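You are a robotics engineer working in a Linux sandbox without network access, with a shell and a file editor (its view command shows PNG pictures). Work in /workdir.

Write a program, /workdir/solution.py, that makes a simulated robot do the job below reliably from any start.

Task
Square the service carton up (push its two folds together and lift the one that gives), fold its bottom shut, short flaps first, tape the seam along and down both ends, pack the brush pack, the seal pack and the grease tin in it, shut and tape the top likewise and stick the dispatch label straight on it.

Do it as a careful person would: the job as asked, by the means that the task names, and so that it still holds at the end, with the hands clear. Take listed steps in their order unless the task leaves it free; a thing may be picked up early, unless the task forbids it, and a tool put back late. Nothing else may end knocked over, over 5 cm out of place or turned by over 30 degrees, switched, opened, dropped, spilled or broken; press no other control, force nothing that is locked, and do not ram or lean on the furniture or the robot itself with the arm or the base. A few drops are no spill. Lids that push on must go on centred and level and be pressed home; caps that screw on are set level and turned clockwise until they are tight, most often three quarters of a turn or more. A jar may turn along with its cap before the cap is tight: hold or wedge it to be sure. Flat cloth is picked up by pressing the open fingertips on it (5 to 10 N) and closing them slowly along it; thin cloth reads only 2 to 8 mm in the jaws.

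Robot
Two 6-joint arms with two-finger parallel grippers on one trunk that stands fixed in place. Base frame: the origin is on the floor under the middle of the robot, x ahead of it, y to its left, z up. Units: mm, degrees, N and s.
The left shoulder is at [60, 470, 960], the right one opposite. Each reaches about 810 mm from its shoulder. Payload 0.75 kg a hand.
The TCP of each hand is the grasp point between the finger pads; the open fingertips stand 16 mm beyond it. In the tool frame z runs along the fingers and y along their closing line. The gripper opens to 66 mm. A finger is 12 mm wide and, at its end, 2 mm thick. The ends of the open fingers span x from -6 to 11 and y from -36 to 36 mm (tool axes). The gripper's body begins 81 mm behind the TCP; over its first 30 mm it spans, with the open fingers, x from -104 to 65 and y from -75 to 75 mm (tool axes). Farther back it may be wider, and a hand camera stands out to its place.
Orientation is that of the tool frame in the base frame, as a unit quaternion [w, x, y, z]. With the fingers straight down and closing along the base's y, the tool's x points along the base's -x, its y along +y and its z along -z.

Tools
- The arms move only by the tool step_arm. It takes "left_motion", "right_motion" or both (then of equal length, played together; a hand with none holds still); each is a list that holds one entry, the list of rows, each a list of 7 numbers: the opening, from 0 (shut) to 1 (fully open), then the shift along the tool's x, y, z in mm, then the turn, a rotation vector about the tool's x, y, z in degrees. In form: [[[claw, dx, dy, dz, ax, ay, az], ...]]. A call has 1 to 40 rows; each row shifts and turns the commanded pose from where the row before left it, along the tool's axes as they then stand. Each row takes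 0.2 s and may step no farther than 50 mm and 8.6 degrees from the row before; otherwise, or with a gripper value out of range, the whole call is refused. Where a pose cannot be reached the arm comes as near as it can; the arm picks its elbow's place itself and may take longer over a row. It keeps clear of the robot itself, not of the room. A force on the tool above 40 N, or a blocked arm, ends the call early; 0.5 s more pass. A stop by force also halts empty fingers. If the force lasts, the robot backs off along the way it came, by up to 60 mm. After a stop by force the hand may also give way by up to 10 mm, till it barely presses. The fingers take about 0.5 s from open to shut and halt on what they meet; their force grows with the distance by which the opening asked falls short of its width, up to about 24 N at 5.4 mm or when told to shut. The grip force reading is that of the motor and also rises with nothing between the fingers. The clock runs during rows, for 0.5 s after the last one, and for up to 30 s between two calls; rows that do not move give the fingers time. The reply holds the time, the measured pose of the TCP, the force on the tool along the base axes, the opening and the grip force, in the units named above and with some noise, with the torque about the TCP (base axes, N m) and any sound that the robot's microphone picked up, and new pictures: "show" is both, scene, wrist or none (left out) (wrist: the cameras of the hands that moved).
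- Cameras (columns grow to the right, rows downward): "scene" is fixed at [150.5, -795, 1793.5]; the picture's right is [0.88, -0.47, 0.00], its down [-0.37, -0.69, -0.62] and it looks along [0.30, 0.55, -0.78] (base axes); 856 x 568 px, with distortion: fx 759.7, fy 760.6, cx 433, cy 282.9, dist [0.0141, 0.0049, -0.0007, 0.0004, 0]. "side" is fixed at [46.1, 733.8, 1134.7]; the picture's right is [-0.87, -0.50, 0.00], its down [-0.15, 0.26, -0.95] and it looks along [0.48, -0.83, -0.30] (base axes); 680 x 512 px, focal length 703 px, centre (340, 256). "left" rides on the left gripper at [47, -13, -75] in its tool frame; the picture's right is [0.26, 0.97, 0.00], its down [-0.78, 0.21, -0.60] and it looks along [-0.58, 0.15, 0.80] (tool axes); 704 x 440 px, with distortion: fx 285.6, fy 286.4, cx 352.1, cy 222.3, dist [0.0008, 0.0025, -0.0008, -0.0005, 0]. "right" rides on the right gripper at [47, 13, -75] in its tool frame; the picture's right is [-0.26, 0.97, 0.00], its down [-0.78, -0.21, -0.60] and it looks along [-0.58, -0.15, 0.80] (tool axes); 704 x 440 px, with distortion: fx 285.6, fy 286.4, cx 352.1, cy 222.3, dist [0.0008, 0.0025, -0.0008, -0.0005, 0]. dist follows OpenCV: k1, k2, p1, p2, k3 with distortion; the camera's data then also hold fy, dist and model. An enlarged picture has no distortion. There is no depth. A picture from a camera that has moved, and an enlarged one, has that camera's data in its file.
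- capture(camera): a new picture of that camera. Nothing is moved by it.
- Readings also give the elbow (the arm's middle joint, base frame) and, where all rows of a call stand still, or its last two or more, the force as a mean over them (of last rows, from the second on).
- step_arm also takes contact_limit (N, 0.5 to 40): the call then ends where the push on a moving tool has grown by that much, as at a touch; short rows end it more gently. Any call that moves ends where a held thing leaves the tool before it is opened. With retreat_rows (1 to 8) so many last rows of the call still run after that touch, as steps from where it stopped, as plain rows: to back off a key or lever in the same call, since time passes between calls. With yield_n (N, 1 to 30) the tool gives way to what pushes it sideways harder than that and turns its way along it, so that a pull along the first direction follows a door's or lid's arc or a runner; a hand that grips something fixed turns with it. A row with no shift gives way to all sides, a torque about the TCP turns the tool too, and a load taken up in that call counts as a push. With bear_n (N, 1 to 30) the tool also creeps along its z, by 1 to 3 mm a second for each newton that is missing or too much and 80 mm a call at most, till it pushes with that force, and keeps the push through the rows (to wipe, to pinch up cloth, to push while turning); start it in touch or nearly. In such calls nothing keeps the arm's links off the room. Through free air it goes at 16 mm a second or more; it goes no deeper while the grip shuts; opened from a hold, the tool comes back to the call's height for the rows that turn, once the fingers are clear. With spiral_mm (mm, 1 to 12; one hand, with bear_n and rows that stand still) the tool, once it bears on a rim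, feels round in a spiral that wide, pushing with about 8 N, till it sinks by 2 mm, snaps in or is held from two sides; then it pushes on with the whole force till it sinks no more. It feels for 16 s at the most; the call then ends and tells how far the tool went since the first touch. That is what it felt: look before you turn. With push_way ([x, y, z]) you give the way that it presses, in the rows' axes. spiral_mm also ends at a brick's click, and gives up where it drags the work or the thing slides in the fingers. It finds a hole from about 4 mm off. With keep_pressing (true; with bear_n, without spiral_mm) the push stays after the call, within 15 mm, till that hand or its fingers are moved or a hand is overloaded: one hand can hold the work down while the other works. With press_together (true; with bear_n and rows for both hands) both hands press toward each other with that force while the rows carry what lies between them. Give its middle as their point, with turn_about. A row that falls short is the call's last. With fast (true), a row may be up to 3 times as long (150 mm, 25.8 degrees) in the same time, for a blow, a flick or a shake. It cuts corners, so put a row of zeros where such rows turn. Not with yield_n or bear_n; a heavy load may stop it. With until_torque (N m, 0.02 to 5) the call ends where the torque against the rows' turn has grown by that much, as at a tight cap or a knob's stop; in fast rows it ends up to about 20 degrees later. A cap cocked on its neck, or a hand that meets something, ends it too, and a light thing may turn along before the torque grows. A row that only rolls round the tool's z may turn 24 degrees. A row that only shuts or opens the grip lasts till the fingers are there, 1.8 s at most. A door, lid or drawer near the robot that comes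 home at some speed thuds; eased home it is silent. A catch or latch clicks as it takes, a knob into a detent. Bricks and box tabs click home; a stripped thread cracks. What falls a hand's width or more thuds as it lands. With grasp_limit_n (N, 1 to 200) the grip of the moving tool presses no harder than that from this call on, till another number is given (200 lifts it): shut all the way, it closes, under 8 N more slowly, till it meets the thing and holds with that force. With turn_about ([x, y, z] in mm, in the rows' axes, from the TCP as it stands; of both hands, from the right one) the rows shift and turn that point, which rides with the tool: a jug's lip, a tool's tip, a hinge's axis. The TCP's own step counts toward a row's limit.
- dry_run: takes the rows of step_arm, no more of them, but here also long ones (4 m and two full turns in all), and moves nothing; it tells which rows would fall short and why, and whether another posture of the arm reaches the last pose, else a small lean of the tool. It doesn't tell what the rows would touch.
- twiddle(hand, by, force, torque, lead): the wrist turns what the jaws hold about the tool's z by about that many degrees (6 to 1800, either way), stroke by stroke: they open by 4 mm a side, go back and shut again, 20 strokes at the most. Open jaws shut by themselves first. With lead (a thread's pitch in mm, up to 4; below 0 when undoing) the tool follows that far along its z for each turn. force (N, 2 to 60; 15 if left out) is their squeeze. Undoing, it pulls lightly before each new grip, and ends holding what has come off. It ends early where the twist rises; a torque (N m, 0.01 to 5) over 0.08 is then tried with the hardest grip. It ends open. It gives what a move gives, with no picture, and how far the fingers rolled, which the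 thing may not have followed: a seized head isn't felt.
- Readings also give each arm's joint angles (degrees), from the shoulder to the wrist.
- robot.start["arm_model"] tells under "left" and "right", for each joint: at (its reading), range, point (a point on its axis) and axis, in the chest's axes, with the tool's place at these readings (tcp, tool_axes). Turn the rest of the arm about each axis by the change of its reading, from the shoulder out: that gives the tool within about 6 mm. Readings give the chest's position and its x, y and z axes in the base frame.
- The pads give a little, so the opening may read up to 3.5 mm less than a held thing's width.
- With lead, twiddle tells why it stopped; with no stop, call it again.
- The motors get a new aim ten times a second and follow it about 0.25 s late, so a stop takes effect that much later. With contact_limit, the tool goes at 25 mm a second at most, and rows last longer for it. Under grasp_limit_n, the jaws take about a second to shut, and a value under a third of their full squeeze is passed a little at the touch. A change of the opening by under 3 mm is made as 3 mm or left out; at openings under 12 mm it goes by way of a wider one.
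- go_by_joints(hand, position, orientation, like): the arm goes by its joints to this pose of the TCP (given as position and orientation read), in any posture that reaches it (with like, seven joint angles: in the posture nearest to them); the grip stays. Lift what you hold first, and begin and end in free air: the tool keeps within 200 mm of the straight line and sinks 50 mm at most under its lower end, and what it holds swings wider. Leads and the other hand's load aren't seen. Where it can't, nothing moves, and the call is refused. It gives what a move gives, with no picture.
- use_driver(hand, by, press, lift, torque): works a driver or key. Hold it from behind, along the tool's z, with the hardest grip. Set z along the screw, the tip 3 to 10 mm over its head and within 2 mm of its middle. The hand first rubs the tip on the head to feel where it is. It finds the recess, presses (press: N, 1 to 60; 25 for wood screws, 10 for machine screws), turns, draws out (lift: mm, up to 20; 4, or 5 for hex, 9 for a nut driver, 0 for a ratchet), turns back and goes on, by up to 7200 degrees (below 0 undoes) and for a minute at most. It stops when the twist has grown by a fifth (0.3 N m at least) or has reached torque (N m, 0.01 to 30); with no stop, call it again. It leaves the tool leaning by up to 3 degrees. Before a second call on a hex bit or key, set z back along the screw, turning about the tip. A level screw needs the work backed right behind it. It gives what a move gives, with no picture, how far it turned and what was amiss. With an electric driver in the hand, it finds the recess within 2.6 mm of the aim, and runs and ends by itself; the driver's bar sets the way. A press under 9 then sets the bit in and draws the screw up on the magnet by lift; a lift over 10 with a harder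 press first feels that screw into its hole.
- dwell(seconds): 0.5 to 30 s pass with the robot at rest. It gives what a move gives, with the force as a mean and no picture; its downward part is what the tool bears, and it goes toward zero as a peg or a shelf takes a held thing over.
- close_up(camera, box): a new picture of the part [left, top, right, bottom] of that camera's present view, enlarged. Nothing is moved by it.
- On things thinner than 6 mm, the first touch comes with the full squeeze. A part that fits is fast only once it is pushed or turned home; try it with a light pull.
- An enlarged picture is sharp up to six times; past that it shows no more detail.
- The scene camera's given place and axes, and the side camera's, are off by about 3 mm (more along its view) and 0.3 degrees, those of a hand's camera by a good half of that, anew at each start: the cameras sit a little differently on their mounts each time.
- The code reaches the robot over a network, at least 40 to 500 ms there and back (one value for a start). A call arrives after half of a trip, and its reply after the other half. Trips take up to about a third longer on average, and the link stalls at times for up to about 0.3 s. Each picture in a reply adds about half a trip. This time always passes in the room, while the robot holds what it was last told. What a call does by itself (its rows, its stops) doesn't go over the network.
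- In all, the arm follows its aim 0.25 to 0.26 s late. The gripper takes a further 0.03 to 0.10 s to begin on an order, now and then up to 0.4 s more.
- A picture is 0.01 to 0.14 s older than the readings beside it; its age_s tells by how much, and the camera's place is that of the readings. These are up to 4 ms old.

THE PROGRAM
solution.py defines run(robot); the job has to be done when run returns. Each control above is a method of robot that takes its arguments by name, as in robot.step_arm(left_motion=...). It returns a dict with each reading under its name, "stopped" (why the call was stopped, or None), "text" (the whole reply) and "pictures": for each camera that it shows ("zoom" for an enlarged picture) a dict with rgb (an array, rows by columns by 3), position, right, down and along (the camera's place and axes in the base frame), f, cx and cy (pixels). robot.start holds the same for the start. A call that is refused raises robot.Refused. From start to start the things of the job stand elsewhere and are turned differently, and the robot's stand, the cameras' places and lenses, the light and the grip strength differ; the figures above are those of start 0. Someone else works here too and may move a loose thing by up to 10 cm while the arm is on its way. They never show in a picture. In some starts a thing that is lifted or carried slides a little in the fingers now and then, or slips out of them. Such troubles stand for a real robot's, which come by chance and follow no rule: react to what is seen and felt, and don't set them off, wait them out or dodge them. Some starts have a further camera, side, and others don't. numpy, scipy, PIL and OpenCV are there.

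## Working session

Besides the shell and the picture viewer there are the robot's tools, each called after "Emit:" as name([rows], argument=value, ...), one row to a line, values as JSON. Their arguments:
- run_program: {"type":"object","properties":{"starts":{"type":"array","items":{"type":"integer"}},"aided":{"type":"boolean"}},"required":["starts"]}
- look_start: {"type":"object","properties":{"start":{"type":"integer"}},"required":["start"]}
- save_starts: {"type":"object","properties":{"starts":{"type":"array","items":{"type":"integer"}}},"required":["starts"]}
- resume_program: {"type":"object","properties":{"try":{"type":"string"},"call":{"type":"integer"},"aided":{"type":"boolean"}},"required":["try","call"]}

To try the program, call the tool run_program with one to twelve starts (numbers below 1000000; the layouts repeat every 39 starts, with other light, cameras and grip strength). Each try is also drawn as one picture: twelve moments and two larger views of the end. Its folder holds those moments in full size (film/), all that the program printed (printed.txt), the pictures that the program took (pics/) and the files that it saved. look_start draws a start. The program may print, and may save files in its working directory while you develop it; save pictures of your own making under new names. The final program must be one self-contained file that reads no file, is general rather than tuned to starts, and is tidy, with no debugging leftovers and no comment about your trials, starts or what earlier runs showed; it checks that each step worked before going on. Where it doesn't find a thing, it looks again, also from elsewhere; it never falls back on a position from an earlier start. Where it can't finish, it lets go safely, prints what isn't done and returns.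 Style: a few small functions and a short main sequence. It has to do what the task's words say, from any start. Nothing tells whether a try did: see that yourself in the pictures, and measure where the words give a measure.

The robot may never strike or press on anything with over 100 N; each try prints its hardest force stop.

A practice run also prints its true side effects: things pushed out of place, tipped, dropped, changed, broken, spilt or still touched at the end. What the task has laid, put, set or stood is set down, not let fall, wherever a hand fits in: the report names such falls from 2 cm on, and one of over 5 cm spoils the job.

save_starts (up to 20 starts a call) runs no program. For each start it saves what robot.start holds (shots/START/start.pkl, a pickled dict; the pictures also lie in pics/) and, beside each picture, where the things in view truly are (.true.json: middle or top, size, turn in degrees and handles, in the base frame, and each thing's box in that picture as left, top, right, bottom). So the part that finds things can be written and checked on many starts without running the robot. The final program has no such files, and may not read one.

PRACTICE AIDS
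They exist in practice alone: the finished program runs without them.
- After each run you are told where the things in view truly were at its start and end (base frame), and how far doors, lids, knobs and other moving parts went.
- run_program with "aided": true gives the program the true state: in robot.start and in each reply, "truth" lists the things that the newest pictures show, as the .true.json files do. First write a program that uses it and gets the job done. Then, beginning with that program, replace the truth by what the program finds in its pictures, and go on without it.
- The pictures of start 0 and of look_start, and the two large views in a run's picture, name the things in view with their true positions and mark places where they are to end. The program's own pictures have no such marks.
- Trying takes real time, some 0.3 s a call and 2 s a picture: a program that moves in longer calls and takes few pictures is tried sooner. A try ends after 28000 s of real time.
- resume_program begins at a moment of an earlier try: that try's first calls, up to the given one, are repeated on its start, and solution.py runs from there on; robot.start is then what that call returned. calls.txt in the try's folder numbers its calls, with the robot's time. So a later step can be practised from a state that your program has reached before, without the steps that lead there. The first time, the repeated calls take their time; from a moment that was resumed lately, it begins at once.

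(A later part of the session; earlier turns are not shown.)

View /tmp/m.png

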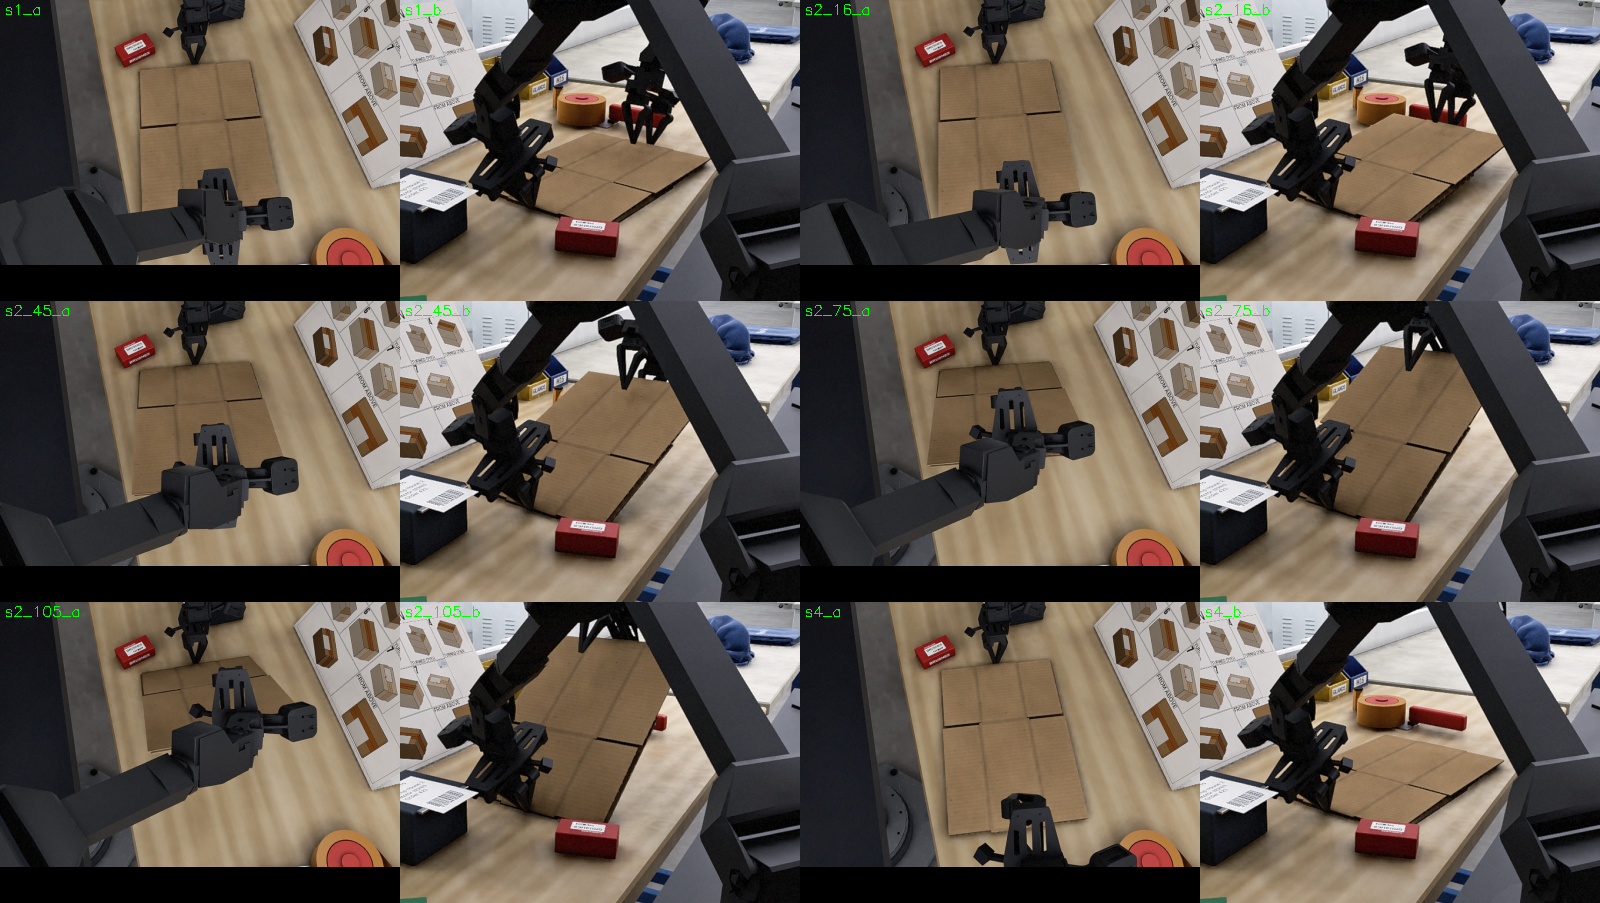

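```bash
cd /workdir; cat dev/lib0.py; cat dev/e3.py
```

```text
import numpy as np, cv2, pickle
from scipy.spatial.transform import Rotation as Rot
np.set_printoptions(precision=1, suppress=True, linewidth=200)
def quat2R(q): return Rot.from_quat([q[1],q[2],q[3],q[0]]).as_matrix()
def R2quat(R):
    q=Rot.from_matrix(R).as_quat(); return [float(q[3]),*map(float,q[:3])]
def rv(R): return np.degrees(Rot.from_matrix(R).as_rotvec())
def rot(v): return Rot.from_rotvec(np.radians(np.asarray(v,float))).as_matrix()
def unit(v): v=np.asarray(v,float); return v/np.linalg.norm(v)
def V(*a): return np.array(a,float)
X,Y,Z=np.eye(3)
DOWN=np.diag([-1.,1,-1])
def tool(z,x=None,y=None):
    z=unit(z)
    if x is not None:
        x=unit(x-z*(z@x)); y=np.cross(z,x)
    else:
        y=unit(y-z*(z@y)); x=np.cross(y,z)
    return np.stack([x,y,z],1)
SH={'left':V(60,470,960),'right':V(60,-470,960)}
def ik(side,p,R,flip=False):
    """joint angles (6) and margin; flip = wrist pitch negative"""
    w=p-200*R[:,2]-SH[side]; a=np.degrees(np.arctan2(w[1],w[0])); r=np.hypot(w[0],w[1]); d=np.linalg.norm(w)
    c=(d*d-305.9**2-300**2)/(2*305.9*300); e=np.degrees(np.arccos(np.clip(c,-1,1)))
    up=np.degrees(np.arctan2(r,w[2])-np.arctan2(300*np.sin(np.radians(e)),305.9+300*np.cos(np.radians(e))))
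    q2=up-11.31; q4=e+11.31
    F=rot([0,0,a])@rot([0,q2+q4-90,0]); M=F.T@R@np.array([[0,0,1],[0,1,0],[-1,0,0]]).T@np.eye(3)
    M=F.T@np.stack([R[:,2],R[:,1],-R[:,0]],1)
    q5,q6,q7=Rot.from_matrix(M).as_euler('XYX',degrees=True)
    if flip: q5,q6,q7=(q5+360)%360-180,-q6,(q7+360)%360-180
    s=1 if side=='right' else -1
    return V(s*a,q2,q4,s*q5,q6,s*q7),d
LAG=V(.25,.85,.5,.25,.3,.25); LO=V(-175,-104,2,-175,-105,-175); HI=V(175,70,178,175,126,175)
class Bot:
    def __init__(s,robot):
        s.r=robot; s.last=robot.start; s.f=open('log.txt','a'); s.n=0
        s.cmd={h:s.pose(h) for h in SH}; s.claw={h:float(np.clip(s.last[h+'_width']/66,0,1)) for h in SH}
        s.des={}; s.q={}; s.bad={}; s.lag={h:np.zeros(6) for h in SH}
        for h in SH: s.anchor(h)
        s.truth={}; s.note(robot.start)
    def note(s,r):
        s.truth={t['name'].replace('service carton ','').replace('service ',''):t for t in r.get('truth',[])}
    def log(s,*a): print(*a,file=s.f,flush=True)
    def pose(s,h): return V(*s.last[h+'_position']),quat2R(s.last[h+'_orientation'])
    def call(s,name,**kw):
        r=getattr(s.r,name)(**kw); s.n+=1; s.note(r)
        if 'left_position' in r: s.last=r
        return r
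    def show(s,tag='',hands=SH):
        o=f"#{s.n} {tag} t{s.last['time_s']:.0f}"
        for h in hands:
            p,R=s.pose(h); o+=f" {h[0].upper()} p{p} e{p-s.des[h][0]} r{np.linalg.norm(rv(R@s.des[h][1].T)):.1f} F{V(*s.last[h+'_wrist_force'])} w{s.last[h+'_width']}"
        if s.last['stopped']: o+=' STOP '+str(s.last['stopped'])[:110]
        s.log(o)
    def carton(s):
        T=s.truth; o='   '
        if 'carton' in T: o+=f"c{T['carton']['centre']} y{T['carton']['yaw']} t{T['carton']['tilt']} "
        o+=' '.join(''.join(w[0] for w in k.split()).upper()+f"={T[k]['now']:.0f}" for k in sorted(T,key=lambda k:k.split()[::-1]) if 'now' in T[k])
        s.log(o)
    def thing(s,n):
        t=s.truth.get(n); s.log('   ',n,t and (t['centre'],t['yaw'],t['tilt'],t['foot_top_z'],t.get('handles')))
    def joints(s,h): return np.delete(s.last[h+'_joint angles'],2)
    def near(s,h,p,R,q0):
        c=[ik(h,p,R,f)[0] for f in(0,1)]
        return min(c,key=lambda q:np.abs(q-q0)[3:].sum())
    def anchor(s,h):
        s.des[h]=s.pose(h); s.q[h]=s.near(h,*s.des[h],s.joints(h)); s.cmd[h]=chain(h,s.q[h]+s.lag[h])[2:]
    def go(s,left=None,right=None,v=150,w=40,tag='',free=True,**kw):
        """left/right: lists of (p,R[,claw]) waypoints, equal length. v mm/s, w deg/s; free: hands that touch nothing now"""
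        paths={h:(P if isinstance(P,list) else [P]) for h,P in(('left',left),('right',right)) if P is not None}
        for h in paths:
            if free is True or free==h: s.anchor(h)
        rows={h:[] for h in paths}; st={h:[] for h in paths}
        for k in range(len(next(iter(paths.values())))):
            n=1
            for h,P in paths.items():
                p,R=P[k][:2]; n=max(n,np.linalg.norm(p-s.des[h][0])/min(v*.2,28),np.linalg.norm(rv(s.des[h][1].T@R))/min(w*.2,6))
            n=int(np.ceil(n-1e-6))
            for h,P in paths.items():
                p,R=P[k][:2]; p0,R0=s.des[h]; t=rv(R0.T@R)
                if len(P[k])>2: s.claw[h]=P[k][2]
                for i in range(1,n+1):
                    s.des[h]=(p0+(p-p0)*i/n,R0@rot(t*i/n)); q=s.near(h,*s.des[h],s.q[h])
                    if ik(h,*s.des[h])[1]>604 or np.any(q<LO) or np.any(q>HI) or np.abs(q-s.q[h]).max()>25: s.bad[h]=q
                    s.lag[h]=np.clip(s.lag[h]+(q-s.q[h])*LAG/.12,-LAG,LAG); s.q[h]=q
                    pc,Rc=chain(h,q+s.lag[h])[2:]; a=s.cmd[h][1].T@(pc-s.cmd[h][0]); a*=min(1,49.5/max(1e-6,np.linalg.norm(a))); r=rv(s.cmd[h][1].T@Rc); r*=min(1,8.5/max(1e-6,np.linalg.norm(r)))
                    rows[h].append([float(s.claw[h]),*map(float,a),*map(float,r)]); s.cmd[h]=(s.cmd[h][0]+s.cmd[h][1]@a,s.cmd[h][1]@rot(r))
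        for h in list(s.bad): s.log('   !! limit',h,s.bad.pop(h))
        N=len(next(iter(rows.values()))); show=kw.pop('show',None)
        for i in range(0,N,40):
            k2=dict(kw)
            if show and i+40>=N: k2['show']=show
            r=s.call('step_arm',**{h+'_motion':[rows[h][i:i+40]] for h in paths},**k2)
            if r['stopped']: break
        s.show(tag,paths)
        if r['stopped'] or 'bear_n' in kw or 'yield_n' in kw:
            for h in paths: s.lag[h]=s.lag[h]*0; s.anchor(h)
        ex=[l for l in r['text'].split('\n') if not l.startswith(('left_','right_','time_s','chest','left joints','right joints','stops so far'))]
        if ex and not r['stopped']: s.log('    >>',' | '.join(ex)[:400])
        return r
    def grip(s,h,c,n=4,**kw):
        return s.go(**{h:[(*s.des[h],c)]*n},tag='grip',free=False,**kw)
    def jump(s,h,p,R,like=None):
        kw={'like':[float(x) for x in like]} if like is not None else {}
        r=s.call('go_by_joints',hand=h,position=[float(x) for x in p],orientation=R2quat(R),**kw); s.des[h]=(V(*p),R); s.show('jump',[h]); s.lag[h]*=0; s.anchor(h); return r #,[h]); return r
    def pic(s,cam,name=None):
        r=s.call('capture',camera=cam); p=r['pictures'][cam]
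        if name: cv2.imwrite(name+'.png',p['rgb'][:,:,::-1])
        return p
    def zoom(s,cam,P,size,name):
        c=s.r.start['pictures'].get(cam) or CAMS[cam]; d=P-c['position']; z=d@c['along']; u=c['cx']+c['f']*(d@c['right'])/z; v=c['cy']+c['f']*(d@c['down'])/z; h=size*c['f']/z/2
        H,W=(568,856) if cam=='scene' else (512,680)
        box=[max(0,u-h*W/H),max(0,v-h),min(W,u+h*W/H),min(H,v+h)]
        r=s.call('close_up',camera=cam,box=[int(b) for b in box]); p=r['pictures']['zoom']; cv2.imwrite(name+'.png',p['rgb'][:,:,::-1]); return p
    def snap(s,name,P,size=450):
        s.zoom('scene',P,size,name+'_a'); s.zoom('side',P,size,name+'_b'); s.carton()
def chain(side,q):
    """joint axes, points, TCP pose"""
    s=1 if side=='right' else -1; p=SH[side].copy(); R=np.eye(3); A=[];P=[]
    for a,t,l in zip([Z*s,Y,Y,X*s,Y,X*s],q-V(0,0,90,0,0,0),[0*X,V(60,0,300),V(300,0,0),0*X,V(200,0,0),0*X]):
        A.append(R@a); P.append(p); R=R@rot(a*t); p=p+R@l
    return np.array(A),np.array(P),p,np.stack([-R[:,2],R[:,1],R[:,0]],1)
def jac(side,q):
    A,P,p,R=chain(side,q); return np.hstack([np.cross(A,p-P)/1000,A])
def tip(p,R,y=0): return (p-R@V(2,y,16),R)
def run(robot):
    b=Bot(robot); c=b.truth['carton']; u=rot([0,0,c['yaw']])@X; n=np.cross(Z,u); o=V(*c['centre'][:2],0)-110*u
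    def RL(t): return tool(rot(n*-t)@-Z,x=-n)
    def RR(t): return tool(rot(n*t)@-Z,x=-n)
    def L(s,z,t): return (*tip(o+s*u+z*Z,RL(t)),0)
    def Rr(s,z,t): return (*tip(o+s*u+z*Z,RR(t),-33),1)
    M=o+185*u+780*Z
    b.go(left=L(-10,860,24),right=Rr(380,860,20))
    b.go(left=L(-10,756,24),right=Rr(380,756,20),v=100)
    b.go(left=L(-10,728,24),v=25,contact_limit=5)
    b.go(right=Rr(380,728,20),v=25,contact_limit=5)
    zl=b.pose('left')[0][2]-L(0,0,24)[0][2]; zr=b.pose('right')[0][2]-Rr(0,0,20)[0][2]
    b.log(zl,zr)
    b.go(left=L(-10,zl-2,24),right=Rr(380,zr,20),v=25,free=False)
    b.go(right=Rr(355,zr,20),v=25,free=False)
    b.snap('s1',M,520)
    for k,th in enumerate([8,16,30,45,60,75,90,105]):
        a=np.radians(th); d=min(th/4,15)
        b.go(right=Rr(205+(150-d)*np.cos(a),zr+(150-d)*np.sin(a),20+min(th*.3,25)),v=40,tag=str(th),free=False)
        if k%2: b.snap(f's2_{th}',M,520)
        else: b.carton()
    b.go(right=Rr(420,930,45),v=60,free=False)
    b.snap('s3',M,520)
    b.call('dwell',seconds=10)
    b.snap('s4',M,520)
```

```bash
cd /workdir; cat mk.sh l.sh m.sh; cat dev/vis.py; ls runs; ls runs/012* ; ls
```

```text
#!/bin/bash
cd /workdir; cat $(for f in "$@"; do echo dev/$f.py; done) > solution.py; python3 -m py_compile solution.py
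#!/bin/bash
cd /workdir; d=$(ls -d runs/* | tail -${1:-1} | head -1); echo $d; cut -c1-${2:-260} $d/log.txt; tail -5 $d/printed.txt | cut -c1-300
#!/bin/bash
# m.sh cols width names...  (montage from last run)
cd /workdir; d=${RUN:-$(ls -d runs/* | tail -1)}; c=$1; w=$2; shift 2; cd $d
python3 -c "
import sys; sys.path.insert(0,'/workdir/dev')
from vis import *
fs=[f for a in sys.argv[1:] for f in sorted(glob.glob(a+'.png'))]
ims=[]
for f in fs:
    i=cv2.imread(f); i=cv2.resize(i,($w,int(i.shape[0]*$w/i.shape[1])),interpolation=cv2.INTER_AREA); i=(255*(i/255.)**.75).astype(np.uint8); cv2.putText(i,f[:-4],(4,14),0,.5,(0,255,0)); ims.append(i)
montage(ims,$c,$w)" "$@"
import numpy as np, cv2, json, pickle, glob
np.set_printoptions(precision=1, suppress=True, linewidth=200)
def load(path):
    path=path.replace('.png','')
    c=json.load(open(path+'.json')); c['rgb']=cv2.imread(path+'.png')[:,:,::-1].copy(); return c
def project(c,P):
    P=np.asarray(P,float); d=P-np.array(c['position'])
    z=d@np.array(c['along']); x=d@np.array(c['right'])/z; y=d@np.array(c['down'])/z
    k=c.get('dist')
    if k is not None:
        r2=x*x+y*y; s=1+k[0]*r2+k[1]*r2*r2+k[4]*r2**3
        x,y=x*s+2*k[2]*x*y+k[3]*(r2+2*x*x), y*s+k[2]*(r2+2*y*y)+2*k[3]*x*y
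    return np.stack([c['f']*x+c['cx'],c.get('fy',c['f'])*y+c['cy']],-1)
def ray(c,uv):
    uv=np.asarray(uv,float).reshape(-1,1,2)
    K=np.array([[c['f'],0,c['cx']],[0,c.get('fy',c['f']),c['cy']],[0,0,1]])
    n=cv2.undistortPoints(uv,K,np.array(c.get('dist',[0]*5),float)).reshape(-1,2)
    d=n[:,:1]*np.array(c['right'])+n[:,1:]*np.array(c['down'])+np.array(c['along'])
    return d/np.linalg.norm(d,axis=1)[:,None]
def onplane(c,uv,z):
    d=ray(c,uv); p=np.array(c['position']); return p+d*((z-p[2])/d[:,2:])
def rect(c,o,yaw,z,xr,yr,s=2,grid=20):
    a=np.radians(yaw); ex=np.array([np.cos(a),np.sin(a),0]); ey=np.array([-ex[1],ex[0],0])
    X,Y=np.meshgrid(np.arange(xr[0],xr[1],1/s),np.arange(yr[1],yr[0],-1/s))
    P=np.array([o[0],o[1],z])+X[...,None]*ex+Y[...,None]*ey
    uv=project(c,P).astype(np.float32)
    im=cv2.remap(c['rgb'],uv[...,0],uv[...,1],cv2.INTER_CUBIC)[:,:,::-1].copy()
    if grid:
        for x in range(int(np.ceil(xr[0]/grid))*grid,int(xr[1]),grid):
            for y in range(int(np.ceil(yr[0]/grid))*grid,int(yr[1]),grid):
                cv2.circle(im,(int((x-xr[0])*s),int((yr[1]-y)*s)),1,(255,255,0) if x and y else (255,0,0),-1)
            cv2.putText(im,str(x),(int((x-xr[0])*s)-10,12),0,0.35,(255,255,255))
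        for y in range(int(np.ceil(yr[0]/grid))*grid,int(yr[1]),grid): cv2.putText(im,str(y),(0,int((yr[1]-y)*s)+4),0,0.35,(255,255,255))
    return im
def montage(ims,cols,w=None,out='/tmp/m.png'):
    ims=[cv2.imread(i) if isinstance(i,str) else i for i in ims]
    w=w or ims[0].shape[1]; h=max(int(i.shape[0]*w/i.shape[1]) for i in ims)
    o=np.zeros((h*((len(ims)+cols-1)//cols),w*cols,3),np.uint8)
    for k,i in enumerate(ims):
        hh=int(i.shape[0]*w/i.shape[1]); o[k//cols*h:k//cols*h+hh,k%cols*w:k%cols*w+w]=cv2.resize(i,(w,hh),interpolation=cv2.INTER_AREA)
    cv2.imwrite(out,o)
def rect3(c,o,ex,ey,xr,yr,s=2,grid=20,gamma=1):
    X,Y=np.meshgrid(np.arange(xr[0],xr[1],1/s),np.arange(yr[1],yr[0],-1/s))
    P=np.array(o)+X[...,None]*ex+Y[...,None]*ey
    uv=project(c,P).astype(np.float32)
    im=cv2.remap(c['rgb'],uv[...,0],uv[...,1],cv2.INTER_CUBIC)[:,:,::-1].copy()
    im=(255*(im/255.)**gamma).astype(np.uint8)
    if grid:
        for x in range(int(np.ceil(xr[0]/grid))*grid,int(xr[1]),grid):
            for y in range(int(np.ceil(yr[0]/grid))*grid,int(yr[1]),grid):
                cv2.circle(im,(int((x-xr[0])*s),int((yr[1]-y)*s)),1,(255,255,0) if x and y else (0,0,255),-1)
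            cv2.putText(im,str(x),(int((x-xr[0])*s)-10,12),0,0.35,(0,0,255))
        for y in range(int(np.ceil(yr[0]/grid))*grid,int(yr[1]),grid): cv2.putText(im,str(y),(0,int((yr[1]-y)*s)+4),0,0.35,(0,0,255))
    return im
003_start0
004_start0
005_start0
006_start0
007_start0
007_start5
008_start7
009_start7
010_start0
011_start1
012_start1
calls.txt
film
film.png
log.txt
pics
printed.txt
s1_a.png
s1_b.png
s2_105_a.png
s2_105_b.png
s2_16_a.png
s2_16_b.png
s2_45_a.png
s2_45_b.png
s2_75_a.png
s2_75_b.png
s3_a.png
s3_b.png
s4_a.png
s4_b.png
solution.py
__pycache__
dev
l.sh
ls_true.py
m.sh
mk.sh
pics
runs
shots
solution.py
start0
```

View /workdir/start0/pics/000_scene.png

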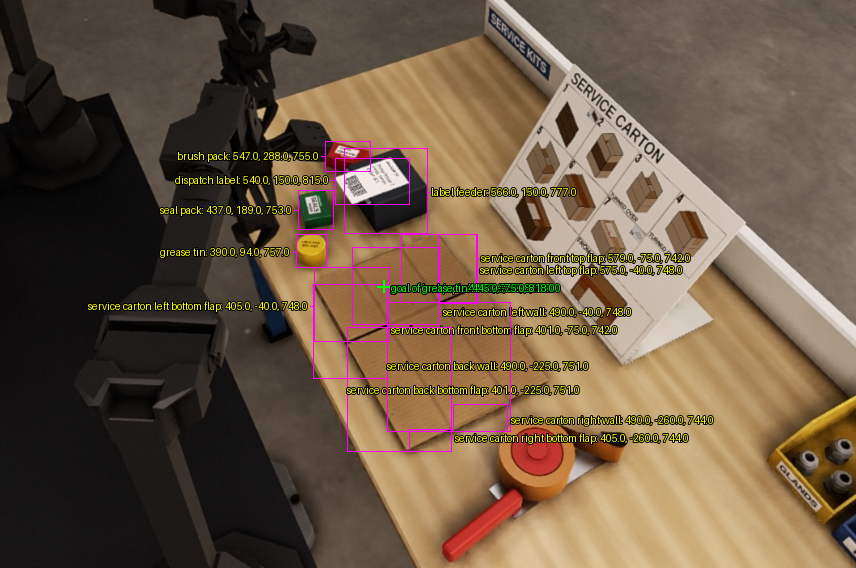

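```bash
cd /workdir; ./l.sh; ./m.sh 4 480 's1_?' 's2_16_?' 's2_45_?' 's2_75_?' 's2_105_?' 's4_?'
```

```text
runs/012_start1
#1  t2 L p[457.6  58.7 872.5] e[-1.3  0.5 -2.1] r0.4 F[-8.8  7.7  0.2] w0.0 R p[ 392.5 -305.   885.3] e[-2.   2.1 -1. ] r0.5 F[1.6 0.6 3.3] w66.1
#2  t4 L p[459.8  58.2 770. ] e[ 0.9 -0.  -0.6] r0.4 F[ 3.5 -2.3  2.5] w0.0 R p[ 395.1 -307.6  782.7] e[ 0.6 -0.5  0.4] r0.6 F[1.8 0.4 2.8] w66.1
#3  t6 L p[459.8  58.4 754.7] e[ 0.9  0.2 12.1] r0.3 F[-1.7  1.3  2.7] w0.0 STOP stopped in row 6 (left hand): the force on the tool changed by as much as was asked; the commanded pose now li
#4  t8 R p[ 393.8 -306.1  769.1] e[-0.7  1.  14.8] r0.1 F[ 4.   1.  -2.8] w66.1 STOP stopped in row 5 (right hand): the force on the tool changed by as much as was asked; the commanded pose now l
740.1832726777184 742.7782533376784
#5  t8 L p[460.5  57.6 755. ] e[ 1.6 -0.6  2.2] r0.5 F[-2.8  2.8  5.6] w0.0 R p[ 393.5 -306.7  768.6] e[-1.   0.4 -0.5] r0.3 F[ 4.4  2.1 -2.4] w66.1
#6  t10 R p[ 397.6 -288.6  768.5] e[-1.3 -6.1 -0.6] r0.7 F[-8.3 -9.   2.6] w66.1
   c[437.0, -59.0, 742.0] y-100.0 t0 BBF=0 LBF=0 RBF=-0 BTF=0 FTF=0 LTF=0 RTF=-0 BW=178 LW=2 RW=2
#9 8 t12 R p[ 394.8 -287.2  787.6] e[-4.5 -7.  -3.1] r0.9 F[ 5.9 -4.6 -4.7] w66.1
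   c[437.0, -58.0, 747.0] y-100.0 t3 BBF=0 LBF=0 RBF=-0 BTF=0 FTF=0 LTF=0 RTF=-0 BW=178 LW=2 RW=2
#10 16 t13 R p[ 394.9 -283.7  807.9] e[-5.2 -8.5 -3.5] r0.9 F[ 0.6 -5.2 -4.1] w66.1
   c[438.0, -56.0, 754.0] y-101.0 t6 BBF=0 LBF=0 RBF=-0 BTF=0 FTF=0 LTF=0 RTF=-0 BW=178 LW=2 RW=2
#13 30 t15 R p[ 399.4 -260.6  844.6] e[-3.3  0.1  0.6] r0.8 F[-1.1 -1.  -5.7] w66.1
   c[438.0, -54.0, 770.0] y-100.0 t15 BBF=0 LBF=0 RBF=-0 BTF=0 FTF=0 LTF=0 RTF=-0 BW=178 LW=2 RW=2
#14 45 t16 R p[ 403.2 -238.1  873. ] e[-3.5  0.   0.6] r0.5 F[-0.9 -1.9 -4.7] w66.1
   c[439.0, -50.0, 782.0] y-100.0 t22 BBF=0 LBF=0 RBF=-0 BTF=0 FTF=0 LTF=0 RTF=-0 BW=178 LW=2 RW=2
#17 60 t18 R p[ 407.8 -210.9  892.7] e[-3.8 -0.4  0.1] r0.6 F[-0.7 -2.2 -4. ] w66.1
   c[439.0, -47.0, 791.0] y-101.0 t27 BBF=0 LBF=0 RBF=-0 BTF=0 FTF=0 LTF=0 RTF=-0 BW=178 LW=2 RW=2
#18 75 t20 R p[ 412.6 -181.7  907.7] e[-4.2 -0.7  0.4] r0.9 F[-4.9 -6.5  3.3] w66.1
   c[440.0, -43.0, 798.0] y-100.0 t31 BBF=0 LBF=0 RBF=-0 BTF=0 FTF=-0 LTF=0 RTF=-0 BW=178 LW=2 RW=2
#21 90 t22 R p[ 438.3 -170.5  929. ] e[ 15.7 -22.4  16.6] r3.6 F[ 1.5  0.6 -0.2] w66.1 STOP stopped in row 5 (right hand): the force on the tool passed its limit at 40 N (the readings are from after the
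   c[447.0, -39.0, 803.0] y-97.0 t34 BBF=0 LBF=0 RBF=-0 BTF=0 FTF=-0 LTF=0 RTF=-0 BW=178 LW=2 RW=2
#22 105 t24 R p[ 457.3 -165.   936.7] e[ 28.7 -51.3  28.9] r6.1 F[4.5 0.5 1.8] w66.1 STOP stopped in row 6 (right hand): the force on the tool passed its limit at 40 N (the readings are from after the
   c[453.0, -35.0, 805.0] y-94.0 t35 BBF=0 LBF=0 RBF=-0 BTF=0 FTF=-0 LTF=0 RTF=-0 BW=178 LW=2 RW=2
#25  t29 R p[ 381.4 -358.3  965.5] e[-3.8  1.5  0.9] r0.8 F[ 6.6 -0.6 -1.1] w66.1
   c[444.0, -53.0, 742.0] y-99.0 t0 FBF=0 LBF=0 RBF=-0 FTF=0 LTF=0 RTF=-0 BW=178 LW=2 RW=2
   c[444.0, -53.0, 742.0] y-99.0 t0 FBF=0 LBF=0 RBF=-0 FTF=0 LTF=0 RTF=-0 BW=178 LW=2 RW=2
```

View /tmp/m.png

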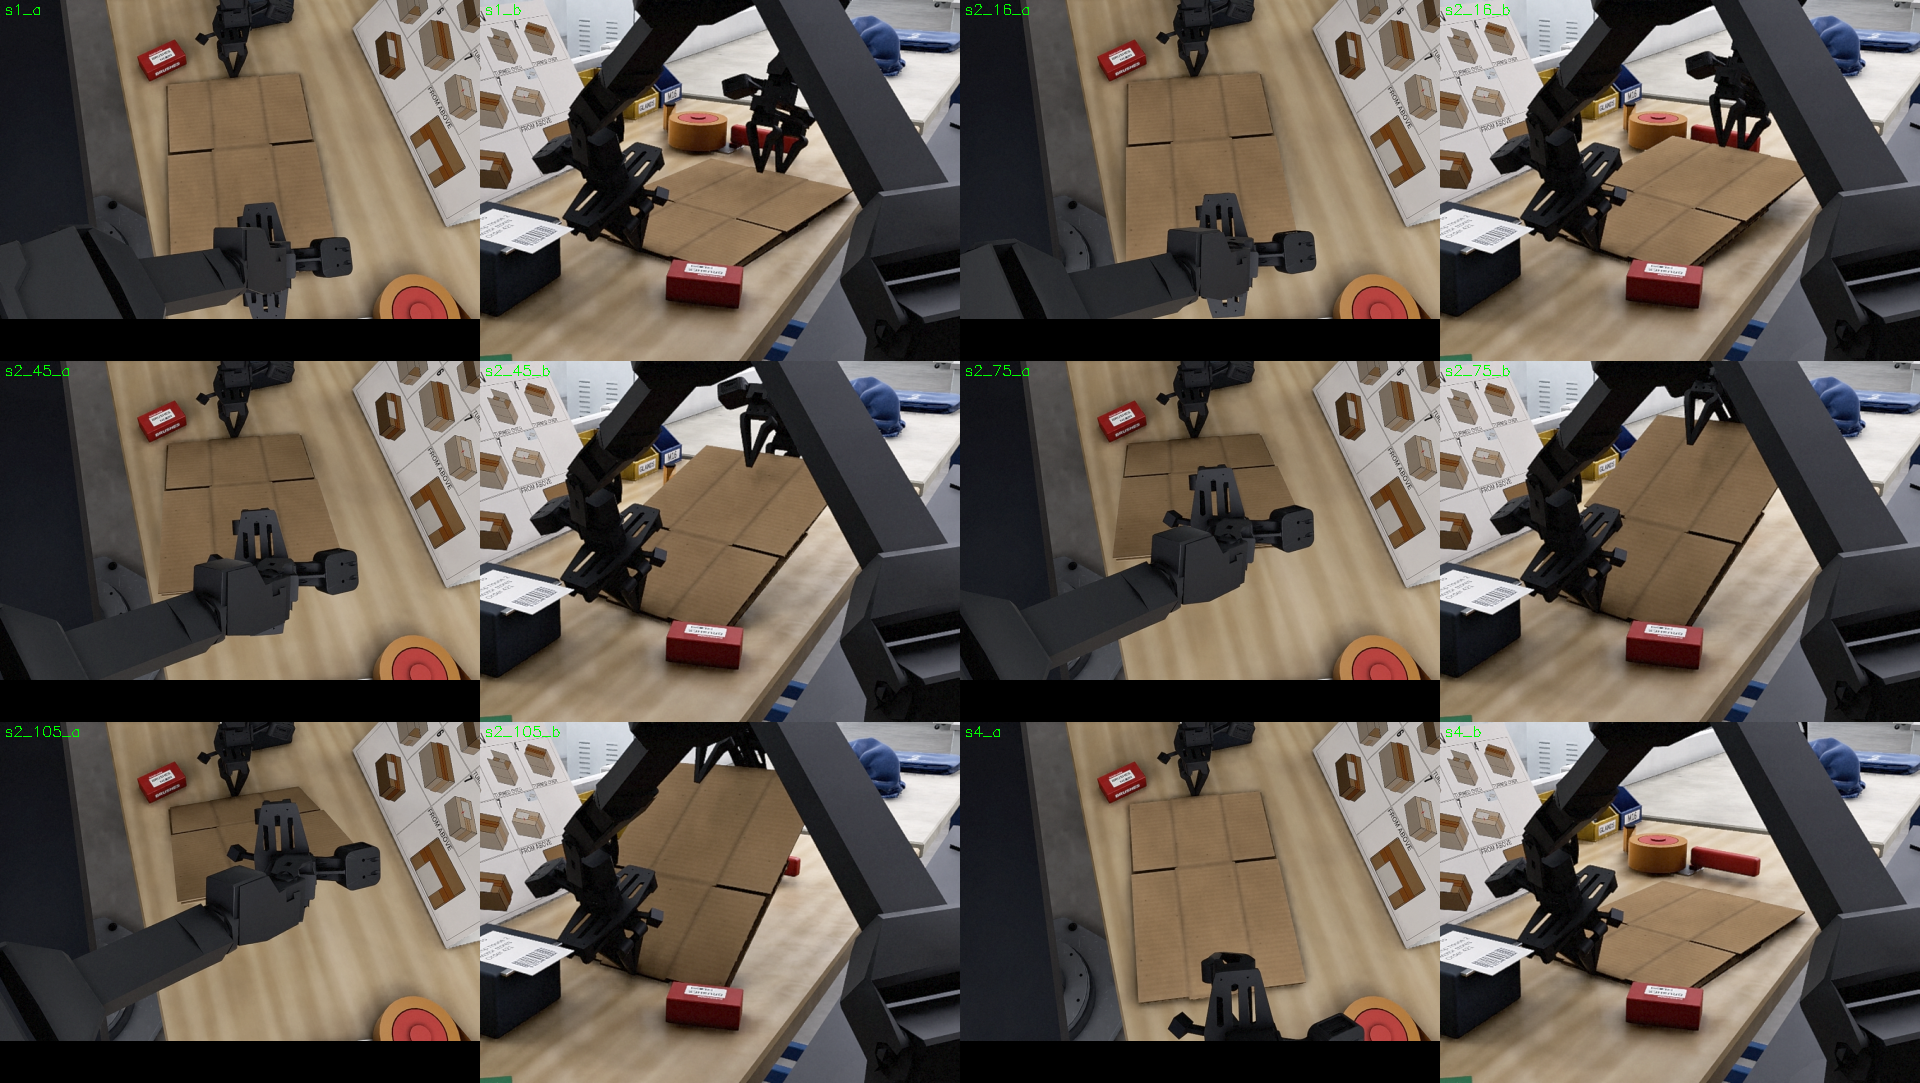

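```bash
cd /workdir; ls runs/00[3-9]* | grep -v -E "calls|film|printed|solution|^pics|log.txt|^$" | tr '\n' ' '; ls pics start0 start0/pics | head -30
```

```text
runs/003_start0: edge.png feed.png feed2.png gun.png gun2.png leaf1.png leaf2.png leaf3.png runs/004_start0: runs/005_start0: h1.png h2.png h3.png h4.png h5.png h6.png runs/006_start0: s0_a.png s0_b.png s1_a.png s1_b.png s2_105_a.png s2_105_b.png s2_16_a.png s2_16_b.png s2_45_a.png s2_45_b.png s2_75_a.png s2_75_b.png s3_a.png s3_b.png s4_a.png s4_b.png runs/007_start0: runs/007_start5: runs/008_start7: id.pkl runs/009_start7: id.pkl pics:

start0:
pics

start0/pics:
000_left.json
000_left.png
000_right.json
000_right.png
000_scene.json
000_scene.png
000_side.json
000_side.png
```

```bash
cd /workdir; RUN=runs/003_start0 ./m.sh 2 800 'gun*' 'leaf[12]'; ls runs/004_start0/pics
```

```text
000_left.json
000_left.png
000_right.json
000_right.png
000_scene.json
000_scene.png
000_side.json
000_side.png
014_right.json
014_right.png
014_scene.json
014_scene.png
015_right.json
015_right.png
017_left.json
017_left.png
```

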